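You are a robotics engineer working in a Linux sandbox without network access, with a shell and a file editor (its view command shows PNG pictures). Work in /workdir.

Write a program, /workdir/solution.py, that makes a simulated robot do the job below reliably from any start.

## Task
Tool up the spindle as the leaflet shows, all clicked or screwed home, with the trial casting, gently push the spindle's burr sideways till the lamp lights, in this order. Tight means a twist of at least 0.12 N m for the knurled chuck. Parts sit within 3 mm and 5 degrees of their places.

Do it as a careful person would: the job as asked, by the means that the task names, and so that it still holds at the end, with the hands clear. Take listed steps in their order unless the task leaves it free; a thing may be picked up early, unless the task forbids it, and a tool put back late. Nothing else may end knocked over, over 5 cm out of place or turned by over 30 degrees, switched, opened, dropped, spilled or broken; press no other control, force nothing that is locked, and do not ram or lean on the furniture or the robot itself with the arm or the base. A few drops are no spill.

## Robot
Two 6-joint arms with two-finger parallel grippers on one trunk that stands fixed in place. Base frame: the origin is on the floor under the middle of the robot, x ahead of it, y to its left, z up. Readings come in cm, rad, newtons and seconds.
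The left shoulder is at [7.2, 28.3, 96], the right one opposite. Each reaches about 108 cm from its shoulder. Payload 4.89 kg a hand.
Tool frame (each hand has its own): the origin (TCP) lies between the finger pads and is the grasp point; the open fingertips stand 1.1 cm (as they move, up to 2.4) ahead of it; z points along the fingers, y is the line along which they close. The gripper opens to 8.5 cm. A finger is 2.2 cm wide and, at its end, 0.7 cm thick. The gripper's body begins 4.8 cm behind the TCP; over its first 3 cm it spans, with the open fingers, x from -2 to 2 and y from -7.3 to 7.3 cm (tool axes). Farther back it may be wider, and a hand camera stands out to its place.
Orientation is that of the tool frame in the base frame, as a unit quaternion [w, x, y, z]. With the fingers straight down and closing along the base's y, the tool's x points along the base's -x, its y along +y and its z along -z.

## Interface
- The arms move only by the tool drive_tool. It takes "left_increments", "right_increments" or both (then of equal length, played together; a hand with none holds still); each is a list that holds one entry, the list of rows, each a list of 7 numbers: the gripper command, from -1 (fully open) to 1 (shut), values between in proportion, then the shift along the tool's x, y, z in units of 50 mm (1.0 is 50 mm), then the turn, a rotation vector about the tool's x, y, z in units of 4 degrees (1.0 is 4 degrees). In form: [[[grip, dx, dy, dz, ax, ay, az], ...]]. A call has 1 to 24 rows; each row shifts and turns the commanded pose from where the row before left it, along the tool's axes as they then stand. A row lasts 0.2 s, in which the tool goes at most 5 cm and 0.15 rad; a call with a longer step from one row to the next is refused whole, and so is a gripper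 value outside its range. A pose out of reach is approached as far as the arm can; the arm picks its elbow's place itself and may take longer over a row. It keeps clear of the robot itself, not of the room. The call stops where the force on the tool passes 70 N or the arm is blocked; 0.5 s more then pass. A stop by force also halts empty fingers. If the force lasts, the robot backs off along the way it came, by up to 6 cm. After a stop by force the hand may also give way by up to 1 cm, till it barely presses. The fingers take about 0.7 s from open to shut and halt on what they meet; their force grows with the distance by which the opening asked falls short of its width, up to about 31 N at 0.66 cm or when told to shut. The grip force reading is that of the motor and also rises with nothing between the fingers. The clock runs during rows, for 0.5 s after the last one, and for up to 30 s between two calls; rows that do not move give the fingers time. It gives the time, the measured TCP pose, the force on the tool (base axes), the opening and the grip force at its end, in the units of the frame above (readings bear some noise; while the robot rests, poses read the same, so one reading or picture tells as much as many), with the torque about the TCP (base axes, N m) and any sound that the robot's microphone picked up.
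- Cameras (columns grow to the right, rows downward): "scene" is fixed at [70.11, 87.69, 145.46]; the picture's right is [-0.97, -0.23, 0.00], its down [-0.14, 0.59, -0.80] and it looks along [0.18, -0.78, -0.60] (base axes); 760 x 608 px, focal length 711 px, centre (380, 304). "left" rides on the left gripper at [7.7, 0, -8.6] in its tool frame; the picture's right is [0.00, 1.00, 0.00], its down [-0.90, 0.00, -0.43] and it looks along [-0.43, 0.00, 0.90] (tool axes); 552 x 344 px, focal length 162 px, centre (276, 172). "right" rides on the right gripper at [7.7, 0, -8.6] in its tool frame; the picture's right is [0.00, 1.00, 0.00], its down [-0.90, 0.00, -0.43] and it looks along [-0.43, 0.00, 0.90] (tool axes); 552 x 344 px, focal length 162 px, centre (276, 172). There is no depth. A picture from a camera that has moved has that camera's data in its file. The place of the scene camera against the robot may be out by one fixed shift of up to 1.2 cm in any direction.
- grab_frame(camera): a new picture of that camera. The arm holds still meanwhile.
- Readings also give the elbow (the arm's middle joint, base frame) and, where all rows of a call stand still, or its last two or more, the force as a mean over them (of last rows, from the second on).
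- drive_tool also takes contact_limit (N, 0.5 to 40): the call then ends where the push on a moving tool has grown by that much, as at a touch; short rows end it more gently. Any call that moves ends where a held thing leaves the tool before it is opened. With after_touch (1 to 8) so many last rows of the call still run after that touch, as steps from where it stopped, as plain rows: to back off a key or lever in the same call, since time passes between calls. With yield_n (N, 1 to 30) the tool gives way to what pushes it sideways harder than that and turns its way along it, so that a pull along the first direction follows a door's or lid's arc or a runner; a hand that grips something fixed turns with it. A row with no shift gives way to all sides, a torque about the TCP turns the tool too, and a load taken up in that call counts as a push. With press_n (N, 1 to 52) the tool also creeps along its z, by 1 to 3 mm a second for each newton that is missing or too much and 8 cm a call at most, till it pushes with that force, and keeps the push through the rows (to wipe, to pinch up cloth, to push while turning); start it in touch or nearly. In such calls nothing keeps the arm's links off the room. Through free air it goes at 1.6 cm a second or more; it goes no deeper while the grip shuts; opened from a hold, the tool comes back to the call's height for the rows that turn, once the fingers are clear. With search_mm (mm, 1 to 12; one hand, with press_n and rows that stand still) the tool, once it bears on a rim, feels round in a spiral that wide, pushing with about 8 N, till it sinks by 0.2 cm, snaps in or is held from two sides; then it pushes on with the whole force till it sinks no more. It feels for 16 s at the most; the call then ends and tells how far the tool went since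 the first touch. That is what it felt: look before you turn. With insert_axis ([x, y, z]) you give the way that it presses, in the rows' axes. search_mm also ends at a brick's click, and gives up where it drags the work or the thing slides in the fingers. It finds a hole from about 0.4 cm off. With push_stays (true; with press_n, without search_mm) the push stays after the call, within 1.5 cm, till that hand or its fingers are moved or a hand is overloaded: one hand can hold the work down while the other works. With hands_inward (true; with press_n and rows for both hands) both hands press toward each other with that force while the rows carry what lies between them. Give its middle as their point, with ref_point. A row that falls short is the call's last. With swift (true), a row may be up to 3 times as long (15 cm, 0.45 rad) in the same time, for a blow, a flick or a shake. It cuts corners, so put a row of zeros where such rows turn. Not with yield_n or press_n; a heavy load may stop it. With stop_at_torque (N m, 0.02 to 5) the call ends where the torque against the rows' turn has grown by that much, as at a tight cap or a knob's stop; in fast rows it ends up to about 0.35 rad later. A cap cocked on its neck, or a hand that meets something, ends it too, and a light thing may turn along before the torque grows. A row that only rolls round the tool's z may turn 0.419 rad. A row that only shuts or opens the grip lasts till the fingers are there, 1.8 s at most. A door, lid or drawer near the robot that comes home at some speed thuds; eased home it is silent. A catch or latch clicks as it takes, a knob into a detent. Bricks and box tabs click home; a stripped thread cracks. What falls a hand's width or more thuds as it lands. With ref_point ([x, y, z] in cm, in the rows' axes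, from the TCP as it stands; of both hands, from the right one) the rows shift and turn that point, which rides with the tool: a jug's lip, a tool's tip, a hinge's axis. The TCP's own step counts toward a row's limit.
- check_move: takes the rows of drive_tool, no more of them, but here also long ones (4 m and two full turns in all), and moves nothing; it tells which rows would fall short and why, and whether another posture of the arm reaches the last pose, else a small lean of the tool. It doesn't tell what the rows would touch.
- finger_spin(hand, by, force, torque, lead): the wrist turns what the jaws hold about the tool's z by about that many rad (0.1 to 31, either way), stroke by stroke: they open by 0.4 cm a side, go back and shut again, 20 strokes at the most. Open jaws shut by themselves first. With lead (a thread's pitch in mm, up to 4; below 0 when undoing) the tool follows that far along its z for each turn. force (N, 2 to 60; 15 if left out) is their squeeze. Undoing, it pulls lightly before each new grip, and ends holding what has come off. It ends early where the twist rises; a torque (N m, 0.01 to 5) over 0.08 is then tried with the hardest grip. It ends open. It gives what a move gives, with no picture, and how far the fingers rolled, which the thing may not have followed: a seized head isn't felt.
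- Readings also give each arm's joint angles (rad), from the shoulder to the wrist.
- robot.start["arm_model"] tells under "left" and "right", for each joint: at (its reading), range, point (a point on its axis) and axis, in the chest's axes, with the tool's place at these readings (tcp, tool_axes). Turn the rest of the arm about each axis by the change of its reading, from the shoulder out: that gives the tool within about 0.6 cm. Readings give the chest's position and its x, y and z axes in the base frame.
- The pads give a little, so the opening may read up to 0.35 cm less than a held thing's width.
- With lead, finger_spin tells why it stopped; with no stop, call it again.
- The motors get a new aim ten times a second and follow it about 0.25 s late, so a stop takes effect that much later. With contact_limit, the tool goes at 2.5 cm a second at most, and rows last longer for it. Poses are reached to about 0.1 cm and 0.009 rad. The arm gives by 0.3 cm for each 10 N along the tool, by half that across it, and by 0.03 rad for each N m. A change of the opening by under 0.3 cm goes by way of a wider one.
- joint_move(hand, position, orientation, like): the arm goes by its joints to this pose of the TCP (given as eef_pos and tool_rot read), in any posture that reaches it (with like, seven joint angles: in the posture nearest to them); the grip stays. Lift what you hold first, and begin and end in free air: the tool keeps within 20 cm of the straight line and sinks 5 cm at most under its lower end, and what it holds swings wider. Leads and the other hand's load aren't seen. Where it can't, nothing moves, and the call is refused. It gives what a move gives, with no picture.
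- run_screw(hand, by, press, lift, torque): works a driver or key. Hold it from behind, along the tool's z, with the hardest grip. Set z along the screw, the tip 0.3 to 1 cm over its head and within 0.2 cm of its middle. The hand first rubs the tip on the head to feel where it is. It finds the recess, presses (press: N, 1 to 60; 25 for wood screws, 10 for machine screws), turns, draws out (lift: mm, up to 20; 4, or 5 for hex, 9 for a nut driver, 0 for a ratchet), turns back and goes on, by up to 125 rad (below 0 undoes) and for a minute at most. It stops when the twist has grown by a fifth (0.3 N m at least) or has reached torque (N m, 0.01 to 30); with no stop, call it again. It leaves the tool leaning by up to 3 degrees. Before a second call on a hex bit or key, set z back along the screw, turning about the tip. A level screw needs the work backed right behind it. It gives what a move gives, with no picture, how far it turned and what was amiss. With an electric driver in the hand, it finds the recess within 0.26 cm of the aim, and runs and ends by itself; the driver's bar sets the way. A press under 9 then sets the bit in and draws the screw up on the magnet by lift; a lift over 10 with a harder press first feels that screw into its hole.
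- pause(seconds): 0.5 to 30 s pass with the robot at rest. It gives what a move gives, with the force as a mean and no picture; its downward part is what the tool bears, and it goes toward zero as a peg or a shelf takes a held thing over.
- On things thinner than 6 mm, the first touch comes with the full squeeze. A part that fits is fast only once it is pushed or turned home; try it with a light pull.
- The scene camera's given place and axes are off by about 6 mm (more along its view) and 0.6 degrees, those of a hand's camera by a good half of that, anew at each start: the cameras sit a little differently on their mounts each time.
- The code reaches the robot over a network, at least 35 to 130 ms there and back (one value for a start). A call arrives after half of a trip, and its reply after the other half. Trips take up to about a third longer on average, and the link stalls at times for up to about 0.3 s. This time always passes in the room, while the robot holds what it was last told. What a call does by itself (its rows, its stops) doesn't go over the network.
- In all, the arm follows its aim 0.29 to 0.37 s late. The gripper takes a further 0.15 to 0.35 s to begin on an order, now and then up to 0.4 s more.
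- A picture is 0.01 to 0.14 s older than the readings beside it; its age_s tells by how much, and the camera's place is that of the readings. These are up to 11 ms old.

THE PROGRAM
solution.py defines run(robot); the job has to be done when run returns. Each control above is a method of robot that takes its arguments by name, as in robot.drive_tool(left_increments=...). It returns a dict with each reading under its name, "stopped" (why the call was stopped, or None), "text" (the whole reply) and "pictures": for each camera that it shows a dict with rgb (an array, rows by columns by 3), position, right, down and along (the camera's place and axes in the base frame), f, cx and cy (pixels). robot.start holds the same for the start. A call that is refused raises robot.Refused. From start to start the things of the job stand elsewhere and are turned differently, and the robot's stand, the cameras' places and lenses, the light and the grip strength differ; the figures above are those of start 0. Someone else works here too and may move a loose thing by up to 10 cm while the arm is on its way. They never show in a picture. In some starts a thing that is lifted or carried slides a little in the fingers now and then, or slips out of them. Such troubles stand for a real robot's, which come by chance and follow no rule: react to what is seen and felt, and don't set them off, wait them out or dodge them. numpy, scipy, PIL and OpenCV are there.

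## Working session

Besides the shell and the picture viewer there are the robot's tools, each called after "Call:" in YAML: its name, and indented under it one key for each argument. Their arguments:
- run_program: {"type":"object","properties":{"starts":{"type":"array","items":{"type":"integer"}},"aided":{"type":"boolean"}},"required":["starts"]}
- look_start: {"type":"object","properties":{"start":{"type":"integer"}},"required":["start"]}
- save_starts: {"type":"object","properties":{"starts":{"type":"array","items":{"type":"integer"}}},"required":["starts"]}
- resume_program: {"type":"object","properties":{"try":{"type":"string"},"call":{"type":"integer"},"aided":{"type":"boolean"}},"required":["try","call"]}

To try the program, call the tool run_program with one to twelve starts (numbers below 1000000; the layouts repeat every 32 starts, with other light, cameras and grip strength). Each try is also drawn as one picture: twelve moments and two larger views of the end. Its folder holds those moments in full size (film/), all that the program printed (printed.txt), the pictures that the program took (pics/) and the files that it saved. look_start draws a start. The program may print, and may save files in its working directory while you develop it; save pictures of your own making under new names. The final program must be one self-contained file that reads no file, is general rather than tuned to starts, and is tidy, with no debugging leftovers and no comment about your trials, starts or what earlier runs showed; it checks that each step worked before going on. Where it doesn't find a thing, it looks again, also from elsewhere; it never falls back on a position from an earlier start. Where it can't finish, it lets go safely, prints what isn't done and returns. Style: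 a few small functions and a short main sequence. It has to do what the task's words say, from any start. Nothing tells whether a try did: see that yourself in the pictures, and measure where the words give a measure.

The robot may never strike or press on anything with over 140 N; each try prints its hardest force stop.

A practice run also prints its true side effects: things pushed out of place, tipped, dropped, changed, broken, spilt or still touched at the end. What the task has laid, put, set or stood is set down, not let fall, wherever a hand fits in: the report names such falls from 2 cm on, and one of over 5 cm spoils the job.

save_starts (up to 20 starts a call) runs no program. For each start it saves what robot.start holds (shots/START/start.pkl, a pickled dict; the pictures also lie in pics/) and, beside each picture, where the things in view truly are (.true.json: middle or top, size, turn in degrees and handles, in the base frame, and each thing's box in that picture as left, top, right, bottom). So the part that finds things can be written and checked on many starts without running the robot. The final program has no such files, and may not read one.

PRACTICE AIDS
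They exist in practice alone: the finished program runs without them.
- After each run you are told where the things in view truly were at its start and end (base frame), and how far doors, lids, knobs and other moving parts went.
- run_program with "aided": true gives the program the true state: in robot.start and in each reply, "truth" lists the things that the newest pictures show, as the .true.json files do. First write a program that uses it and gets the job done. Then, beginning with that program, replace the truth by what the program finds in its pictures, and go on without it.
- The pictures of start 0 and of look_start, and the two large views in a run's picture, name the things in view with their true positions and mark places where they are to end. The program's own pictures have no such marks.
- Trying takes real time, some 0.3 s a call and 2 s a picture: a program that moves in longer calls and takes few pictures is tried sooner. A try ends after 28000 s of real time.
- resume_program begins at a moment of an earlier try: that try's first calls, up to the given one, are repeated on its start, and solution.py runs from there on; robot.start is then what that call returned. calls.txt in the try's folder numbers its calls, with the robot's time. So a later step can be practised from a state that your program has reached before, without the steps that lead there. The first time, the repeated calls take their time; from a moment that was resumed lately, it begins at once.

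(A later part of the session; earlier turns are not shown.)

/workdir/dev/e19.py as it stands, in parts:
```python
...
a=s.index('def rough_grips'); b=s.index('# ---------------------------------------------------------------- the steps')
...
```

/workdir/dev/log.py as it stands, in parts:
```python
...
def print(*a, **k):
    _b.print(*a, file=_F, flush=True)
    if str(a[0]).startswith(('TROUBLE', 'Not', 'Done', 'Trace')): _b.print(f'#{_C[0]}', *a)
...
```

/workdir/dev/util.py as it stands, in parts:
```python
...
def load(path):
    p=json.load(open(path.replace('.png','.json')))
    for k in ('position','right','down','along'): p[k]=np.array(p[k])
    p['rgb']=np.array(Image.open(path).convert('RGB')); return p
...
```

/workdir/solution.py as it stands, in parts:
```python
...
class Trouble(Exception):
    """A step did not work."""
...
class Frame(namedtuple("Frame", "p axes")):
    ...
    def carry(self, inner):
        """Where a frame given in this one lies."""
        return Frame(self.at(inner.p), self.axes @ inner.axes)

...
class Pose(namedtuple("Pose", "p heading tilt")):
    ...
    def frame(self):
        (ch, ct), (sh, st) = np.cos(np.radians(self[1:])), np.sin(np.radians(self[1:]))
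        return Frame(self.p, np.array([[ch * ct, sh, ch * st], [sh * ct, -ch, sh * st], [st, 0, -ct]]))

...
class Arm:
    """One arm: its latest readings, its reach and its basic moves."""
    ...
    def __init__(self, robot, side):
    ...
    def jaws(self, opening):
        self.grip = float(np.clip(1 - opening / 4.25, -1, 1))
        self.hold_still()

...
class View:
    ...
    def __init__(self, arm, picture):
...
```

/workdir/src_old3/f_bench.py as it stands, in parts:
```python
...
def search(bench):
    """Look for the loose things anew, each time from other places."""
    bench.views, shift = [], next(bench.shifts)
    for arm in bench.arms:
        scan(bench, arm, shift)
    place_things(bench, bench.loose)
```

Call:
run_program:
  starts: [15,4,20,30]
  aided: true

```text
start 15: the program ran to its end; ended at 789 s after 334 calls; force stops 0; side effects: none; picture: runs/054_start15/film.png
truly, at the start (base frame, cm): rubber boot middle [79.0, -21.6, 75.6], turned -101.0 degrees; clamp ring middle [72.2, -35.4, 74.5], turned -140.0 degrees; knurled chuck middle [86.5, -5.7, 75.6], turned 98.0 degrees; round burr middle [99.9, -9.2, 76.4], turned -106.0 degrees; trial casting middle [74.5, 32.0, 76.3], turned -16.0 degrees; test spindle middle [75.0, -2.0, 79.4], turned -90.0 degrees; test spindle nose middle [75.0, -2.0, 88.5], turned to 0.0 degrees (shut -4.0, open 4.0); barrel burr middle [86.5, -35.0, 76.8], turned -90.0 degrees; test spindle gimbal middle [75.0, -2.0, 84.6], turned to 0.0 degrees (shut -4.0, open 4.0); tapered burr middle [86.5, -27.0, 76.9], turned -90.0 degrees
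truly, at the end (base frame, cm): rubber boot middle [75.0, -2.0, 85.5], turned 56.0 degrees; clamp ring middle [75.0, -2.0, 84.5], turned -100.0 degrees; knurled chuck middle [75.0, -2.0, 93.5], turned 164.0 degrees; round burr middle [99.9, -9.2, 76.4], turned -106.0 degrees; trial casting middle [74.5, 32.0, 76.3], turned -16.0 degrees; test spindle middle [75.0, -2.0, 79.4], turned -90.0 degrees; test spindle nose middle [75.0, -2.0, 88.5], turned to -0.0 degrees (shut -4.0, open 4.0); tapered burr middle [86.5, -27.0, 76.9], turned -90.0 degrees; barrel burr middle [86.5, -35.0, 76.8], turned -90.0 degrees
truly, parts that move: test spindle nose turns from -4 (shut) to 4 (open) degrees: 0 at the start, -0.3 to 0.3 on the way, -0 at the end; test spindle gimbal turns from -4 (shut) to 4 (open) degrees: 0 at the start, -0.4 to 0.2 on the way, -0 at the end
#109 Done staging boot True [15.21  5.48  3.2 ] 180
#126 TROUBLE no hand can take the boot as it lies
#182 Done boot
#253 Not stageable
#253 Done staging chuck False [15.59 12.51  1.35] 98
#328 Done chuck

start 4: the program ran to its end; ended at 1161 s after 468 calls; force stops 0; side effects: none; picture: runs/054_start4/film.png
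truly, at the start (base frame, cm): rubber boot middle [72.0, -26.1, 75.6], turned -24.0 degrees; clamp ring middle [90.1, -3.7, 74.5], turned -95.0 degrees; knurled chuck middle [79.1, -32.5, 75.6], turned 74.0 degrees; round burr middle [85.1, -24.0, 76.4], turned 161.0 degrees; trial casting middle [86.1, 22.9, 76.3], turned -116.0 degrees; test spindle middle [75.0, -2.0, 79.4], turned -90.0 degrees; test spindle nose middle [75.0, -2.0, 88.5], turned to 0.0 degrees (shut -4.0, open 4.0); test spindle gimbal middle [75.0, -2.0, 84.6], turned to 0.0 degrees (shut -4.0, open 4.0); barrel burr middle [86.5, -35.0, 76.8], turned -90.0 degrees; tapered burr middle [86.5, -27.0, 76.9], turned -90.0 degrees
truly, at the end (base frame, cm): rubber boot middle [75.0, -2.0, 85.5], turned 74.0 degrees; clamp ring middle [75.0, -2.0, 84.5], turned -95.0 degrees; knurled chuck middle [75.0, -2.0, 93.5], turned 66.0 degrees; round burr middle [85.1, -24.0, 76.4], turned 161.0 degrees; trial casting middle [86.1, 22.9, 76.3], turned -116.0 degrees; test spindle middle [75.0, -2.0, 79.4], turned -90.0 degrees; test spindle nose middle [75.0, -2.0, 88.5], turned to 0.0 degrees (shut -4.0, open 4.0); tapered burr middle [86.5, -27.0, 76.9], turned -90.0 degrees; barrel burr middle [86.5, -35.0, 76.8], turned -90.0 degrees
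truly, parts that move: test spindle nose turns from -4 (shut) to 4 (open) degrees: 0 at the start, -0.3 to 0.1 on the way, 0 at the end; test spindle gimbal turns from -4 (shut) to 4 (open) degrees: 0 at the start, -0.3 to 0.4 on the way, 0 at the end
#110 Done staging boot True [16.82  3.4   3.2 ] 180
#127 TROUBLE no hand can take the boot as it lies
#181 Done boot
#302 Done staging chuck True [ 6.46 15.2   3.15] 180
#350 TROUBLE no hand can take the chuck as it lies
#462 Done chuck

start 20: the program ran to its end; ended at 1050 s after 468 calls; force stops 0; side effects: none; picture: runs/054_start20/film.png
truly, at the start (base frame, cm): rubber boot middle [96.0, -6.9, 75.6], turned 32.0 degrees; clamp ring middle [82.8, -22.1, 74.5], turned -60.0 degrees; knurled chuck middle [91.4, -36.1, 75.6], turned -5.0 degrees; round burr middle [75.1, -11.4, 76.4], turned -80.0 degrees; trial casting middle [90.8, 31.3, 76.3], turned 67.0 degrees; test spindle middle [85.0, 8.0, 79.4], turned -90.0 degrees; test spindle nose middle [85.0, 8.0, 88.5], turned to 0.0 degrees (shut -4.0, open 4.0); test spindle gimbal middle [85.0, 8.0, 84.6], turned to 0.0 degrees (shut -4.0, open 4.0)
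truly, at the end (base frame, cm): rubber boot middle [85.0, 8.0, 85.5], turned -35.0 degrees; clamp ring middle [85.0, 8.0, 84.5], turned -29.0 degrees; knurled chuck middle [85.0, 8.0, 93.5], turned 155.0 degrees; round burr middle [75.1, -11.4, 76.4], turned -80.0 degrees; trial casting middle [90.8, 31.3, 76.3], turned 67.0 degrees; test spindle middle [85.0, 8.0, 79.4], turned -90.0 degrees; test spindle nose middle [85.0, 8.0, 88.5], turned to -0.0 degrees (shut -4.0, open 4.0); tapered burr middle [96.5, -17.0, 76.9], turned -90.0 degrees; leaflet middle [116.9, 26.3, 87.3], turned -103.0 degrees; barrel burr middle [96.5, -25.0, 76.8], turned -90.0 degrees
truly, parts that move: test spindle nose turns from -4 (shut) to 4 (open) degrees: 0 at the start, -0.3 to 0.3 on the way, -0 at the end; test spindle gimbal turns from -4 (shut) to 4 (open) degrees: 0 at the start, -0.3 to 0.3 on the way, -0 at the end
#65 TROUBLE the boot is not where it was
#143 Done staging boot True [21.61  6.29  3.2 ] 180
#159 TROUBLE no hand can take the boot as it lies
#218 Done boot
#335 Done staging chuck True [14.08 -3.24  3.15] 180
#386 TROUBLE no hand can take the chuck as it lies
#462 Done chuck

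start 30: the program ran to its end; ended at 1243 s after 509 calls; force stops 0; side effects: none; picture: runs/054_start30/film.png
truly, at the start (base frame, cm): rubber boot middle [98.2, -26.5, 75.6], turned 69.0 degrees; clamp ring middle [88.9, -8.0, 74.5], turned 177.0 degrees; knurled chuck middle [83.0, -16.7, 75.6], turned 152.0 degrees; round burr middle [76.2, -22.1, 76.4], turned -59.0 degrees; trial casting middle [83.8, 27.8, 76.3], turned 121.0 degrees; test spindle middle [75.0, -2.0, 79.4], turned -90.0 degrees; test spindle nose middle [75.0, -2.0, 88.5], turned to 0.0 degrees (shut -4.0, open 4.0); test spindle gimbal middle [75.0, -2.0, 84.6], turned to 0.0 degrees (shut -4.0, open 4.0); barrel burr middle [86.5, -35.0, 76.8], turned -90.0 degrees; leaflet middle [104.2, 20.6, 87.3], turned -89.0 degrees; tapered burr middle [86.5, -27.0, 76.9], turned -90.0 degrees
truly, at the end (base frame, cm): rubber boot middle [75.0, -2.0, 85.5], turned 165.0 degrees; clamp ring middle [75.0, -2.0, 84.5], turned -173.0 degrees; knurled chuck middle [75.0, -2.0, 93.5], turned 103.0 degrees; round burr middle [76.2, -22.1, 76.4], turned -59.0 degrees; trial casting middle [83.8, 27.8, 76.3], turned 121.0 degrees; test spindle middle [75.0, -2.0, 79.4], turned -90.0 degrees; test spindle nose middle [75.0, -2.0, 88.5], turned to -0.0 degrees (shut -4.0, open 4.0); tapered burr middle [86.5, -27.0, 76.9], turned -90.0 degrees; leaflet middle [104.2, 20.6, 87.3], turned -89.0 degrees; barrel burr middle [86.5, -35.0, 76.8], turned -90.0 degrees
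truly, parts that move: test spindle nose turns from -4 (shut) to 4 (open) degrees: 0 at the start, -0.3 to 0.3 on the way, -0 at the end; test spindle gimbal turns from -4 (shut) to 4 (open) degrees: 0 at the start, -0.3 to 0.3 on the way, -0 at the end
#109 Done staging boot True [25.72 19.77  3.2 ] 180
#117 TROUBLE no hand can take the boot as it lies
#158 TROUBLE no hand can take the boot as it lies
#214 Done boot
#334 Done staging chuck True [-5.19 10.35  3.15] 180
#387 TROUBLE no hand can take the chuck as it lies
#424 TROUBLE the chuck cannot be brought to the spindle as it is held
#503 Done chuck
```

```bash
cd /workdir && sed -n '/no hand can take the chuck/,$p' runs/054_start4/log.txt | grep -v 'locate \(burr\|casting\)\|joint0' | cut -c1-175 | awk 'NR<14 || /look:|fit|finge|TROUBLE/ || NR%3==0' | head -48; echo ------; sed -n '/no hand can take the chuck/,$p' runs/054_start30/log.txt | grep -v 'locate \(burr\|casting\)\|joint0' | cut -c1-175 | head -30
```

```text
TROUBLE no hand can take the chuck as it lies
locate chuck 0.57 [ 82.31 -17.09  75.35] [ 0.17 -0.98 -0.14] true [82.7, -18.6, 75.2] 98
#376 grasp chuck right -80 75 2
  #380 t898.7 r drive2 conta=8 p[ 82.9  -20.33  82.83] h-80 t-23 F[-0.7 -0.7 -0.4] w0.0  
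  #382 fit chuck share 0.82 err [-0.09  0.   -0.07] tilt est 98.0 true 98
  #383 t902.5 r drive7 conta=4 p[ 82.78 -20.22  79.77] h-80 t-23 F[-0.9 -0.2  0. ] w3.69  
  #384 fit chuck share 0.80 err [-0.11  0.02 -0.07] tilt est 98.0 true 98
  #385 t904.3 r drive5 conta=4 p[ 82.97 -20.35  77.38] h-80 t-23 F[0.  0.3 0.1] w3.69  
  #386 fit chuck share 0.76 err [-0.08  0.05 -0.07] tilt est 98.0 true 98
  #389 t907.9 r drive2  p[ 82.92 -20.24  80.86] h-80 t-23 F[ 0.4  0.3 -0.7] w1.84 foot [  7.46 -15.07   5.4 ] 
  #390 look: held chuck true-spindle [  7.6 -16.4   5.2] tilt 98 in tool [-1.06  0.    2.26]
  #390 fit chuck share 0.58 err [-0.18  0.05 -0.02] tilt est 98.0 true 98
  #390 fit chuck share 0.67 err [-0.17  0.49 -0.24] tilt est 99.4 true 98
  #392 t915.9 r drive7  p[ 73.1   -0.98 100.11] h-20 t75 F[-0.5  0.3 -0.3] w1.84 foot [ 0.01  0.12 22.85] 
  #394 look: held chuck true-spindle [-0.1  0.2 23.7] tilt 0 in tool [-1.07  0.    2.28]
  #397 t921.9 r drive10 press=4 p[73.32 -0.66 96.21] h-20 t75 F[-0.6  0.3 -0.8] w1.84 foot [ 0.22  0.44 18.94] 
  #400 t929.2 r drive6 press=4 p[73.29 -0.67 97.13] h-20 t75 F[-0.6  0.6 -0.2] w1.84 foot [ 0.19  0.43 19.86] 
  #405 t938.2 r drive10 press=4 p[73.09 -1.06 96.05] h-20 t75 F[0.3 0.  2.8] w1.84 foot [-0.01  0.04 18.78] 
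  #408 t944.7 r drive6 press=4 p[73.14 -1.11 97.97] h-20 t75 F[-0.2 -0.5 -0.3] w1.84 foot [ 0.04 -0.01 20.7 ] 
  #413 t954.5 r drive10 press=4 p[73.32 -1.17 96.08] h-20 t75 F[1.  0.  2.1] w1.84 foot [ 0.22 -0.07 18.81] 
  #418 t962.8 r drive10 press=4 p[73.32 -1.02 96.25] h-20 t75 F[-0.5 -0.9 -1.6] w1.84 foot [ 0.22  0.08 18.98] 
  #421 t970.0 r drive6 press=4 p[73.32 -1.03 97.11] h-20 t75 F[ 0.8  0.  -0.5] w1.84 foot [ 0.22  0.07 19.84] 
  #426 t979.1 r drive10 press=4 p[73.05 -0.9  96.08] h-20 t75 F[0.7 0.  2.2] w1.84 foot [-0.04  0.19 18.82] 
  #429 t985.5 r drive6 press=4 p[73.1  -0.91 98.13] h-20 t75 F[ 0.2  0.4 -0.5] w1.84 foot [-0.    0.19 20.86] 
  #434 t995.4 r drive10 press=4 p[72.91 -0.99 96.08] h-20 t75 F[-0.2  0.2  4.6] w1.84 foot [-0.18  0.1  18.82] 
  #439 t1003.7 r drive10 press=4 p[72.95 -1.25 96.21] h-20 t75 F[ 0.5 -0.6  0.1] w1.84 foot [-0.15 -0.15 18.94] 
  #442 t1010.9 r drive6 press=4 p[72.97 -1.28 97.1 ] h-20 t75 F[-0.2 -0.1 -0.9] w1.84 foot [-0.13 -0.18 19.83] 
  #447 t1019.9 r drive10 press=4 p[73.16 -1.35 95.71] h-20 t75 F[ 0.6 -0.5  4.7] w1.84 foot [ 0.07 -0.25 18.45] 
  #451 look: [('rubber boot', [75.0, -2.0, 85.5], 0), ('clamp ring', [75.0, -2.0, 84.5], 0), ('knurled chuck', [75.0, -2.0, 94.1], 0), ('test spindle', [75.0, -2.0, 79.4], 0),
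  #458 t1105.3 r finge0 by=20 torqu=0.18 p[74.98 -2.02 94.25] h50 t-1 F[0.2 0.8 0.7] w3.6  fingers rolled: 17.977 / strokes: 7
  #459 t1152.5 r finge0 by=20 torqu=0.18 p[75.   -2.02 94.  ] h-127 t0 F[-0.7 -0.9 -0.4] w3.69  fingers rolled: 7.191 / strokes: 5 / stopped: the twist at the wrist rose to th
  #462 look: [('rubber boot', [75.0, -2.0, 85.5], 0), ('clamp ring', [75.0, -2.0, 84.5], 0), ('knurled chuck', [75.0, -2.0, 93.5], 0), ('test spindle', [75.0, -2.0, 79.4], 0),
Done chuck
------
TROUBLE no hand can take the chuck as it lies
locate chuck 0.69 [79.29 13.08 75.35] [-0.16  0.98 -0.14] true [79.1, 14.5, 75.2] 98
#412 grasp chuck left 99 75 2
  #414 t973.3 l drive2 conta=8 p[78.76 16.29 82.84] h100 t-23 F[0.7 0.5 0.2] w0.0  
  #416 fit chuck share 0.72 err [-0.03  0.07 -0.07] tilt est 98.0 true 98
  #417 t977.2 l drive7 conta=4 p[78.73 16.22 79.7 ] h100 t-23 F[ 0.  -0.5  0. ] w3.66  
  #418 fit chuck share 0.65 err [-0.01  0.01 -0.07] tilt est 98.0 true 98
  #419 t979.2 l drive5 conta=4 p[78.81 16.12 77.37] h100 t-23 F[ 0.8 -0.1 -0.1] w3.66  
  #420 fit chuck share 0.60 err [-0.01  0.04 -0.07] tilt est 98.0 true 98
  #423 t982.9 l drive2  p[78.78 16.22 80.75] h99 t-23 F[-0.2 -0.7 -0.7] w1.84 foot [ 4.35 14.96  5.29] 
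  #424 look: held chuck true-spindle [ 4.1 16.5  5.1] tilt 98 in tool [-0.97  0.03  2.2 ]
  #424 fit chuck share 0.42 err [ 0.08 -0.04 -0.03] tilt est 97.9 true 98
  #424 fit chuck share 0.70 err [ 0.12 -0.57 -0.37] tilt est 100.8 true 98
TROUBLE the chuck cannot be brought to the spindle as it is held
  #428 t987.1 l drive1  p[78.79 16.21 80.77] h100 t-23 F[ 0.6  0.3 -1.1] w1.84 foot [ 4.47 14.34  5.06] 
  #429 t988.7 l drive4  p[78.69 16.75 80.82] h100 t-20 F[-0.2  0.1 -0.8] w1.84 foot [ 4.37 14.96  4.92] 
  #430 t990.2 l drive2 conta=8 p[78.62 16.71 82.23] h100 t-20 F[ 0.2  0.2 -0.5] w1.84 foot [ 4.31 14.92  6.33] 
  #431 look: held chuck true-spindle [ 3.9 17.1  6.5] tilt 95 in tool [-0.94  0.    2.19]
  #431 fit chuck share 0.75 err [ 0.11 -0.47 -0.39] tilt est 98.1 true 95
  #431 fit chuck share 0.75 err [ 0.11 -0.49 -0.41] tilt est 98.0 true 95
  #432 t992.7 l drive7 conta=3 p[78.72 16.62 78.69] h100 t-20 F[0.7 0.5 0.2] w1.84 foot [ 4.35 14.94  2.79] 
  #433 t993.6 l drive1  p[78.72 16.63 78.72] h100 t-20 F[ 0.1  0.8 -0.4] w1.84 foot [ 4.35 14.95  2.82] 
  #434 t996.3 l drive10 press=2 p[78.71 16.63 77.9 ] h100 t-20 F[-0.5  0.  -0.9] w1.84 foot [ 4.34 14.95  2.  ] 
  #435 t999.1 l drive10 press=2 p[78.71 16.61 77.02] h100 t-20 F[ 0.2  0.5 -0.7] w1.84 foot [ 4.34 14.93  1.12] 
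  #436 t1001.8 l drive10 press=2 p[78.71 16.66 76.9 ] h100 t-20 F[-0.7 -0.5  1. ] w1.84 foot [ 4.33 14.99  0.99] 
  #437 t1004.5 l drive10 press=2 p[78.7  16.68 76.9 ] h100 t-20 F[ 1.4 -0.1 -0.1] w1.84 foot [ 4.32 15.01  0.99] 
locate chuck 0.64 [79.17 13.63 75.35] [-0.16  0.98 -0.14] true [79.0, 15.1, 75.1] 98
#461 grasp chuck left 100 75 2
  #463 t1063.2 l drive2 conta=8 p[78.58 16.72 82.79] h100 t-23 F[0.5 0.3 0.2] w0.0  
  #465 fit chuck share 0.69 err [-0.02  0.01  0.03] tilt est 98.0 true 98
```

```bash
cd /workdir && cat > dev/x14.py <<'E'
ATTEMPTS = 6
_dropped, _rng = set(), [None]
_follow = Arm.follow
def _follow2(self, poses, **how):
    st = [f.name for f in _tb.extract_stack()]
    if self.load and st[-2] == 'move' and not how and self.load.name not in _dropped and len(poses) > 6 and 'set_down' not in st:
        name = self.load.name; _dropped.add(name); rng = _rng[0]; k = int(rng.integers(1, len(poses)))
        _follow(self, poses[:k])
        if self.stopped: return
        at = self.frame.carry(self.load.frame).p - self.spindle.p
        self.grip = float(np.clip(1 - (self.opening + rng.uniform(0.1, 0.6)) / 4.25, -1, 1)); _follow(self, poses[k:k + 4] + [poses[min(k + 3, len(poses) - 1)]] * 3)
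        self.jaws(0); print('Done drop', name, f'{k}/{len(poses)}', at.round(0)); self.stopped = 'test drop'
        return
    return _follow(self, poses, **how)
Arm.follow = _follow2
def _trouble2(self, *a):
    Exception.__init__(self, *a)
    if 'test drop' not in a[0]: print('TROUBLE', str(a[0])[:70])
Trouble.__init__ = _trouble2
_run0 = _run
def _run(robot):
    _rng[0] = np.random.default_rng(int(abs(robot.start['pictures']['left']['rgb'].astype(int).sum())) + SEED); _run0(robot)
SEED = 1
E
cat src/*.py dev/log.py dev/x14.py > solution.py
```

```text
(no output)
```

Call:
run_program:
  starts: [0,1,5,6,7,11,13,19]
  aided: true

```text
start 0: the program ran to its end; ended at 1388 s after 634 calls; force stops 0; side effects: none; picture: runs/055_start0/film.png
truly, at the start (base frame, cm): rubber boot middle [72.2, -27.5, 75.6], turned -175.0 degrees; clamp ring middle [72.8, -14.9, 74.5], turned 118.0 degrees; knurled chuck middle [97.0, 13.2, 75.6], turned -36.0 degrees; round burr middle [90.0, 15.4, 76.4], turned 91.0 degrees; trial casting middle [85.8, 27.5, 76.3], turned 173.0 degrees; test spindle middle [80.0, 8.0, 79.4], turned -90.0 degrees; test spindle nose middle [80.0, 8.0, 88.5], turned to 0.0 degrees (shut -4.0, open 4.0); test spindle gimbal middle [80.0, 8.0, 84.6], turned to 0.0 degrees (shut -4.0, open 4.0)
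truly, at the end (base frame, cm): rubber boot middle [80.0, 8.0, 85.5], turned -141.0 degrees; clamp ring middle [80.0, 8.0, 84.5], turned 139.0 degrees; knurled chuck middle [80.0, 8.0, 93.5], turned -158.0 degrees; round burr middle [80.0, 8.0, 95.7], turned 110.0 degrees; trial casting middle [85.5, 27.4, 76.3], turned 173.0 degrees; test spindle middle [80.0, 8.0, 79.4], turned -90.0 degrees
truly, parts that move: test spindle nose turns from -4 (shut) to 4 (open) degrees: 0 at the start, -0.3 to 0.3 on the way, -0 at the end; test spindle gimbal turns from -4 (shut) to 4 (open) degrees: 0 at the start, -0.4 to 1.2 on the way, -0.1 at the end
#65 TROUBLE the boot is not where it was
#110 Done drop boot 17/35 [ -0. -19.   4.]
#180 Done drop ring 7/27 [ -7. -23.   5.]
#257 Done drop chuck 5/26 [17.  5.  4.]
#296 TROUBLE the left arm has no free way
#392 Done drop burr 19/25 [ 6.  4. 24.]
#428 TROUBLE no hand can take the burr as it lies
#461 TROUBLE no hand can take the burr as it lies
#495 TROUBLE no hand can take the burr as it lies
#560 Done drop casting 5/17 [ 5. 17.  5.]

start 1: the program ran to its end; ended at 554 s after 258 calls; force stops 0; side effects: none; picture: runs/055_start1/film.png
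truly, at the start (base frame, cm): rubber boot middle [75.3, -12.7, 75.6], turned 40.0 degrees; clamp ring middle [95.4, -8.4, 74.5], turned -51.0 degrees; knurled chuck middle [66.3, -28.7, 75.6], turned -77.0 degrees; round burr middle [74.2, -25.1, 76.4], turned -161.0 degrees; trial casting middle [74.0, 26.6, 76.3], turned 179.0 degrees; test spindle middle [75.0, 8.0, 79.4], turned -90.0 degrees; test spindle nose middle [75.0, 8.0, 88.5], turned to 0.0 degrees (shut -4.0, open 4.0); barrel burr middle [86.5, -25.0, 76.8], turned -90.0 degrees; test spindle gimbal middle [75.0, 8.0, 84.6], turned to 0.0 degrees (shut -4.0, open 4.0); tapered burr middle [86.5, -17.0, 76.9], turned -90.0 degrees
truly, at the end (base frame, cm): rubber boot middle [79.3, -12.3, 76.1], turned -77.0 degrees; clamp ring middle [95.4, -8.4, 74.5], turned -51.0 degrees; knurled chuck middle [66.3, -28.7, 75.6], turned -77.0 degrees; round burr middle [74.2, -25.1, 76.4], turned -161.0 degrees; trial casting middle [74.0, 26.6, 76.3], turned 179.0 degrees; test spindle middle [75.0, 8.0, 79.4], turned -90.0 degrees
truly, parts that move: test spindle nose turns from -4 (shut) to 4 (open) degrees: 0 at the start, 0 to 0 on the way, 0 at the end; test spindle gimbal turns from -4 (shut) to 4 (open) degrees: 0 at the start, 0 to 0 on the way, 0 at the end
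#76 Done drop boot 4/26 [  0. -20.   5.]
#119 TROUBLE the right arm did not arrive (stopped in row 16 (right hand): the held
#152 TROUBLE the right hand touched something
#184 TROUBLE the right hand touched something
#217 TROUBLE no hand can take the boot as it lies
#250 TROUBLE no hand can take the boot as it lies
#250 Not done, because no hand can take the boot as it lies: click the boot home, click the ring home, screw the chuck tight, click the burr home, push the burr till the lamp lights, put the casting back.

start 5: the program ran to its end; ended at 1029 s after 458 calls; force stops 0; side effects: none; picture: runs/055_start5/film.png
truly, at the start (base frame, cm): rubber boot middle [77.5, -16.7, 75.6], turned -59.0 degrees; clamp ring middle [92.2, 5.1, 74.5], turned -7.0 degrees; knurled chuck middle [98.5, 2.1, 75.6], turned -174.0 degrees; round burr middle [78.0, 2.4, 76.4], turned 5.0 degrees; trial casting middle [81.6, 44.6, 76.3], turned -50.0 degrees; test spindle middle [80.0, 18.0, 79.4], turned -90.0 degrees; test spindle nose middle [80.0, 18.0, 88.5], turned to 0.0 degrees (shut -4.0, open 4.0); test spindle gimbal middle [80.0, 18.0, 84.6], turned to 0.0 degrees (shut -4.0, open 4.0); barrel burr middle [91.5, -15.0, 76.8], turned -90.0 degrees; tapered burr middle [91.5, -7.0, 76.9], turned -90.0 degrees
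truly, at the end (base frame, cm): rubber boot middle [80.0, 18.0, 85.5], turned -13.0 degrees; clamp ring middle [80.0, 18.0, 84.5], turned -12.0 degrees; knurled chuck middle [123.8, -8.2, 75.2], turned 56.0 degrees; round burr middle [79.3, -6.6, 74.6], turned -5.0 degrees; trial casting middle [81.6, 44.6, 76.3], turned -50.0 degrees; test spindle middle [80.0, 18.0, 79.4], turned -90.0 degrees
truly, parts that move: test spindle nose turns from -4 (shut) to 4 (open) degrees: 0 at the start, -0.4 to 0.3 on the way, 0 at the end; test spindle gimbal turns from -4 (shut) to 4 (open) degrees: 0 at the start, 0 to 0.1 on the way, 0 at the end
#75 Done drop boot 18/32 [ -1. -18.  13.]
#120 TROUBLE no hand can take the boot as it lies
#161 TROUBLE no hand can take the boot as it lies
#232 Done drop ring 3/26 [ 12. -13.   5.]
#310 Done drop chuck 25/29 [ 4. -3. 23.]
#339 TROUBLE no hand can take the chuck as it lies
#367 TROUBLE no hand can take the chuck as it lies
#396 TROUBLE no hand can take the chuck as it lies
#423 TROUBLE no hand can take the chuck as it lies
#450 TROUBLE no hand can take the chuck as it lies
#450 Not done, because no hand can take the chuck as it lies: screw the chuck tight, click the burr home, push the burr till the lamp lights, put the casting back.

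start 6: the program ran to its end; ended at 968 s after 454 calls; force stops 0; side effects: none; picture: runs/055_start6/film.png
truly, at the start (base frame, cm): rubber boot middle [71.7, -35.3, 75.6], turned -40.0 degrees; clamp ring middle [93.5, 2.3, 74.5], turned -124.0 degrees; knurled chuck middle [93.7, -15.1, 75.6], turned -132.0 degrees; round burr middle [63.9, -5.7, 76.4], turned 78.0 degrees; trial casting middle [81.9, 30.2, 76.3], turned 27.0 degrees; test spindle middle [75.0, 8.0, 79.4], turned -90.0 degrees; test spindle nose middle [75.0, 8.0, 88.5], turned to 0.0 degrees (shut -4.0, open 4.0); test spindle gimbal middle [75.0, 8.0, 84.6], turned to 0.0 degrees (shut -4.0, open 4.0); leaflet middle [103.4, 36.1, 87.3], turned -91.0 degrees; barrel burr middle [86.5, -25.0, 76.8], turned -90.0 degrees; tapered burr middle [86.5, -17.0, 76.9], turned -90.0 degrees
truly, at the end (base frame, cm): rubber boot middle [75.0, 8.0, 85.5], turned -128.0 degrees; clamp ring middle [75.0, 8.0, 84.5], turned -117.0 degrees; knurled chuck middle [115.3, -4.3, 75.2], turned -136.0 degrees; round burr middle [63.9, -5.7, 76.4], turned 78.0 degrees; trial casting middle [81.9, 30.2, 76.3], turned 27.0 degrees; test spindle middle [75.0, 8.0, 79.4], turned -90.0 degrees
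truly, parts that move: test spindle nose turns from -4 (shut) to 4 (open) degrees: 0 at the start, -0.4 to 0.2 on the way, -0 at the end; test spindle gimbal turns from -4 (shut) to 4 (open) degrees: 0 at the start, -0.2 to 0.4 on the way, -0 at the end
#77 Done drop boot 24/37 [ -1. -18.  14.]
#123 TROUBLE no hand can take the boot as it lies
#165 TROUBLE no hand can take the boot as it lies
#236 Done drop ring 8/25 [18. -5.  7.]
#311 Done drop chuck 22/31 [  9. -12.  22.]
#338 TROUBLE no hand can take the chuck as it lies
#366 TROUBLE no hand can take the chuck as it lies
#393 TROUBLE no hand can take the chuck as it lies
#420 TROUBLE no hand can take the chuck as it lies
#446 TROUBLE no hand can take the chuck as it lies
#446 Not done, because no hand can take the chuck as it lies: screw the chuck tight, click the burr home, push the burr till the lamp lights, put the casting back.

start 7: the program ran to its end; ended at 1005 s after 445 calls; force stops 0; side effects: ts chuck on the floor; ts chuck was dropped, not set down; picture: runs/055_start7/film.png
truly, at the start (base frame, cm): rubber boot middle [76.9, -21.0, 75.6], turned -50.0 degrees; clamp ring middle [95.5, 1.4, 74.5], turned 107.0 degrees; knurled chuck middle [77.1, -8.6, 75.6], turned -15.0 degrees; round burr middle [77.3, -2.4, 76.4], turned -37.0 degrees; trial casting middle [79.9, 40.0, 76.3], turned -88.0 degrees; test spindle middle [80.0, 13.0, 79.4], turned -90.0 degrees; test spindle nose middle [80.0, 13.0, 88.5], turned to 0.0 degrees (shut -4.0, open 4.0)
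truly, at the end (base frame, cm): rubber boot middle [80.0, 13.0, 85.5], turned 106.0 degrees; clamp ring middle [80.0, 13.0, 84.5], turned 118.0 degrees; round burr middle [74.3, -2.6, 74.6], turned -46.0 degrees; trial casting middle [79.9, 40.0, 76.3], turned -88.0 degrees; test spindle middle [80.0, 13.0, 79.4], turned -90.0 degrees
truly, parts that move: test spindle nose turns from -4 (shut) to 4 (open) degrees: 0 at the start, -0.1 to 0.2 on the way, -0 at the end; test spindle gimbal turns from -4 (shut) to 4 (open) degrees: 0 at the start, 0 to 0 on the way, 0 at the end
#78 Done drop boot 11/31 [ -3. -28.   7.]
#115 TROUBLE no hand can take the boot as it lies
#150 TROUBLE the right hand touched something
#225 Done drop ring 1/25 [ 16. -12.   5.]
#299 Done drop chuck 13/27 [ -2. -16.  12.]
#327 TROUBLE the chuck was not found
#354 TROUBLE the chuck was not found
#382 TROUBLE the chuck was not found
#410 TROUBLE the chuck was not found
#437 TROUBLE the chuck was not found
#437 Not done, because the chuck was not found: screw the chuck tight, click the burr home, push the burr till the lamp lights, put the casting back.

start 11: the program ran to its end; ended at 758 s after 369 calls; force stops 0; side effects: ts chuck on the floor; picture: runs/055_start11/film.png
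truly, at the start (base frame, cm): rubber boot middle [65.3, -21.5, 75.6], turned 112.0 degrees; clamp ring middle [90.5, -7.1, 74.5], turned -36.0 degrees; knurled chuck middle [70.3, -35.4, 75.6], turned 90.0 degrees; round burr middle [83.1, -10.7, 76.4], turned -42.0 degrees; trial casting middle [81.6, 33.4, 76.3], turned 117.0 degrees; test spindle middle [75.0, -2.0, 79.4], turned -90.0 degrees; test spindle nose middle [75.0, -2.0, 88.5], turned to 0.0 degrees (shut -4.0, open 4.0); test spindle gimbal middle [75.0, -2.0, 84.6], turned to 0.0 degrees (shut -4.0, open 4.0)
truly, at the end (base frame, cm): rubber boot middle [75.0, -2.0, 85.5], turned 129.0 degrees; clamp ring middle [75.0, -2.0, 84.5], turned -36.0 degrees; round burr middle [83.1, -10.7, 76.4], turned -42.0 degrees; trial casting middle [81.6, 33.4, 76.3], turned 117.0 degrees; test spindle middle [75.0, -2.0, 79.4], turned -90.0 degrees
truly, parts that move: test spindle nose turns from -4 (shut) to 4 (open) degrees: 0 at the start, 0 to 0 on the way, 0 at the end; test spindle gimbal turns from -4 (shut) to 4 (open) degrees: 0 at the start, -0.4 to 0.4 on the way, -0 at the end
#76 Done drop boot 10/26 [ -8. -16.   9.]
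#149 Done drop ring 8/26 [15. -5.  9.]
#227 Done drop chuck 29/33 [-1. -6. 22.]
#253 TROUBLE the chuck was not found
#280 TROUBLE the chuck was not found
#307 TROUBLE the chuck was not found
#334 TROUBLE the chuck was not found
#361 TROUBLE the chuck was not found
#361 Not done, because the chuck was not found: screw the chuck tight, click the burr home, push the burr till the lamp lights, put the casting back.

start 13: the program ran to its end; ended at 525 s after 256 calls; force stops 0; side effects: none; picture: runs/055_start13/film.png
truly, at the start (base frame, cm): rubber boot middle [67.4, -32.1, 75.6], turned 91.0 degrees; clamp ring middle [89.7, 5.6, 74.5], turned -173.0 degrees; knurled chuck middle [93.0, -12.3, 75.6], turned -8.0 degrees; round burr middle [83.7, -37.4, 76.4], turned -156.0 degrees; trial casting middle [84.1, 23.0, 76.3], turned -35.0 degrees; test spindle middle [75.0, -2.0, 79.4], turned -90.0 degrees; test spindle nose middle [75.0, -2.0, 88.5], turned to 0.0 degrees (shut -4.0, open 4.0); test spindle gimbal middle [75.0, -2.0, 84.6], turned to 0.0 degrees (shut -4.0, open 4.0)
truly, at the end (base frame, cm): rubber boot middle [80.2, -18.5, 76.1], turned -132.0 degrees; clamp ring middle [89.7, 5.6, 74.5], turned -173.0 degrees; knurled chuck middle [93.0, -12.3, 75.6], turned -8.0 degrees; round burr middle [83.7, -37.4, 76.4], turned -156.0 degrees; trial casting middle [84.1, 23.0, 76.3], turned -35.0 degrees; test spindle middle [75.0, -2.0, 79.4], turned -90.0 degrees
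truly, parts that move: test spindle nose turns from -4 (shut) to 4 (open) degrees: 0 at the start, 0 to 0 on the way, 0 at the end; test spindle gimbal turns from -4 (shut) to 4 (open) degrees: 0 at the start, 0 to 0 on the way, 0 at the end
#76 Done drop boot 21/31 [ -4. -15.  20.]
#120 TROUBLE no hand can take the boot as it lies
#152 TROUBLE the right hand touched something
#184 TROUBLE the right hand touched something
#216 TROUBLE no hand can take the boot as it lies
#248 TROUBLE the right hand touched something
#248 Not done, because the right hand touched something: click the boot home, click the ring home, screw the chuck tight, click the burr home, push the burr till the lamp lights, put the casting back.

start 19: the program ran to its end; ended at 1049 s after 476 calls; force stops 0; side effects: none; picture: runs/055_start19/film.png
truly, at the start (base frame, cm): rubber boot middle [78.4, -16.2, 75.6], turned 47.0 degrees; clamp ring middle [93.6, 1.9, 74.5], turned -20.0 degrees; knurled chuck middle [96.5, -6.3, 75.6], turned -96.0 degrees; round burr middle [76.7, -25.2, 76.4], turned 85.0 degrees; trial casting middle [76.0, 39.1, 76.3], turned 154.0 degrees; test spindle middle [75.0, 13.0, 79.4], turned -90.0 degrees; test spindle nose middle [75.0, 13.0, 88.5], turned to 0.0 degrees (shut -4.0, open 4.0); barrel burr middle [86.5, -20.0, 76.8], turned -90.0 degrees
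truly, at the end (base frame, cm): rubber boot middle [75.0, 13.0, 85.5], turned 73.0 degrees; clamp ring middle [75.0, 13.0, 84.5], turned -13.0 degrees; knurled chuck middle [75.0, 13.0, 93.5], turned -13.0 degrees; round burr middle [75.0, 13.0, 95.7], turned 112.0 degrees; trial casting middle [75.9, 39.2, 76.3], turned 154.0 degrees; test spindle middle [75.0, 13.0, 79.4], turned -90.0 degrees
truly, parts that move: test spindle nose turns from -4 (shut) to 4 (open) degrees: 0 at the start, -0.4 to 0.3 on the way, -0 at the end; test spindle gimbal turns from -4 (shut) to 4 (open) degrees: 0 at the start, 0 to 0 on the way, 0 at the end
#77 Done drop boot 12/31 [  2. -20.   5.]
#111 TROUBLE the boot is not where it was
#181 Done drop ring 13/37 [14. -9. 18.]
#257 Done drop chuck 14/31 [ 15. -14.  10.]
#342 Done drop burr 17/36 [  1. -19.   4.]
#410 Done drop casting 24/39 [-4. 18.  6.]
```

```bash
cd /workdir && python - <<'E'
import glob,re
for f in sorted(glob.glob('runs/0[2-5]*/log.txt')):
    cur=None
    for l in open(f):
        m=re.search(r'grasp (\w+) (left|right)',l)
        if m: cur=m.group(1)
        if 'left the tool' in l and l.startswith('  #') and cur!='casting':
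            m=re.search(r'(drive\d+|joint\d+).*foot (\[.*?\]).*?(row \d+)?\D*$',l); r=re.search(r'row (\d+)',l)
            print(f.split('/')[1],cur,m and m.group(1),m and m.group(2),r and r.group(1))
E
for r in 1 13; do grep -A200 'Done drop boot' runs/055_start$r/log.txt | grep 'locate boot\|TROUBLE\|grasp\|conta=4.*stopped' | cut -c1-190 | head -16; echo; done
```

```text
027_start24 chuck None None 3
027_start29 chuck None None 1
028_start24 chuck drive13 [ 16.21 -16.77   5.85] 2
028_start24 chuck drive14 [ 10.05 -13.05  23.93] 11
030_start24 chuck drive13 [ 16.1  -16.88   5.05] 2
035_start42 burr drive12 [ -1.73 -10.94  18.09] 10
035_start46 boot drive14 [18.19 -8.88 24.74] 10
035_start46 boot drive14 [19.68 -9.05 24.86] 8
035_start49 burr drive15 [  5.03 -21.15  14.45] 10
037_start49 burr drive12 [  7.73 -31.13   4.12] 11
039_start46 chuck drive1 [ -2.49 -24.66   3.95] 1
039_start46 burr drive24 [  5.88 -13.01   3.95] 9
039_start90 ring drive24 [13.11 -9.46 14.12] 13
055_start1 boot drive24 [ -0.18 -15.19  16.24] 16
locate boot 0.72 [ 74.66 -13.12  74.  ] [0. 0. 1.] true [74.6, -13.2, 75.6] 0
#104 grasp boot right 30 45 2
TROUBLE the right arm did not arrive (stopped in row 16 (right hand): the held
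locate boot 0.63 [80.09 -6.63 76.86] [-0.38  0.78 -0.51] true [79.5, -5.6, 76.2] 122
  #152 t309.6 r drive19 conta=4 p[82.64 -4.67 76.63] h-60 t0 F[-0.2 -0.8 -0.3] w0.02  stopped in row 5 (right hand): the force on the tool changed by as much as was asked; the commanded pose
TROUBLE the right hand touched something
locate boot 0.44 [78.97 -7.08 76.85] [-0.18  0.86 -0.48] true [78.7, -5.9, 76.1] 121
  #184 t379.6 r drive18 conta=4 p[82.1  -4.92 76.81] h-60 t0 F[0.3 0.1 1.7] w0.02  stopped in row 4 (right hand): the force on the tool changed by as much as was asked; the commanded pose no
TROUBLE the right hand touched something
locate boot 0.67 [78.07 -7.28 76.91] [-0.02  0.91 -0.42] true [78.0, -5.9, 76.2] 122
TROUBLE no hand can take the boot as it lies
locate boot 0.52 [84.02 -4.2  77.03] [-0.8  -0.24 -0.55] true [82.8, -4.7, 76.2] 122
TROUBLE no hand can take the boot as it lies

locate boot 0.58 [ 69.51 -23.77  77.2 ] [-0. -0. -1.] true [69.5, -23.9, 75.6] 180
#103 grasp boot right 200 -75 2
TROUBLE no hand can take the boot as it lies
locate boot 0.59 [ 75.46 -25.77  77.  ] [ 0.79  0.3  -0.54] true [76.6, -25.4, 76.2] 122
  #152 t308.0 r drive18 conta=4 p[ 75.76 -22.02  76.72] h-170 t0 F[ 0.7 -0.1 -0.5] w0.0  stopped in row 4 (right hand): the force on the tool changed by as much as was asked; the commanded p
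TROUBLE the right hand touched something
locate boot 0.68 [ 75.36 -26.28  76.92] [ 0.77  0.33 -0.54] true [76.6, -25.9, 76.1] 121
  #184 t373.0 r drive19 conta=4 p[ 76.95 -29.8   76.62] h-170 t0 F[ 0.4 -0.5 -0.4] w0.0  stopped in row 3 (right hand): the force on the tool changed by as much as was asked; the commanded p
TROUBLE the right hand touched something
locate boot 0.58 [ 75.39 -25.93  76.85] [ 0.79  0.32 -0.51] true [76.6, -25.5, 76.1] 121
TROUBLE no hand can take the boot as it lies
locate boot 0.62 [ 79.42 -18.19  76.87] [ 0.8   0.32 -0.51] true [80.7, -17.8, 76.1] 121
  #248 t510.7 r drive18 conta=4 p[ 82.58 -15.49  76.66] h-30 t-0 F[-0.1 -0.1 -0.6] w0.0  stopped in row 4 (right hand): the force on the tool changed by as much as was asked; the commanded p
TROUBLE the right hand touched something
```

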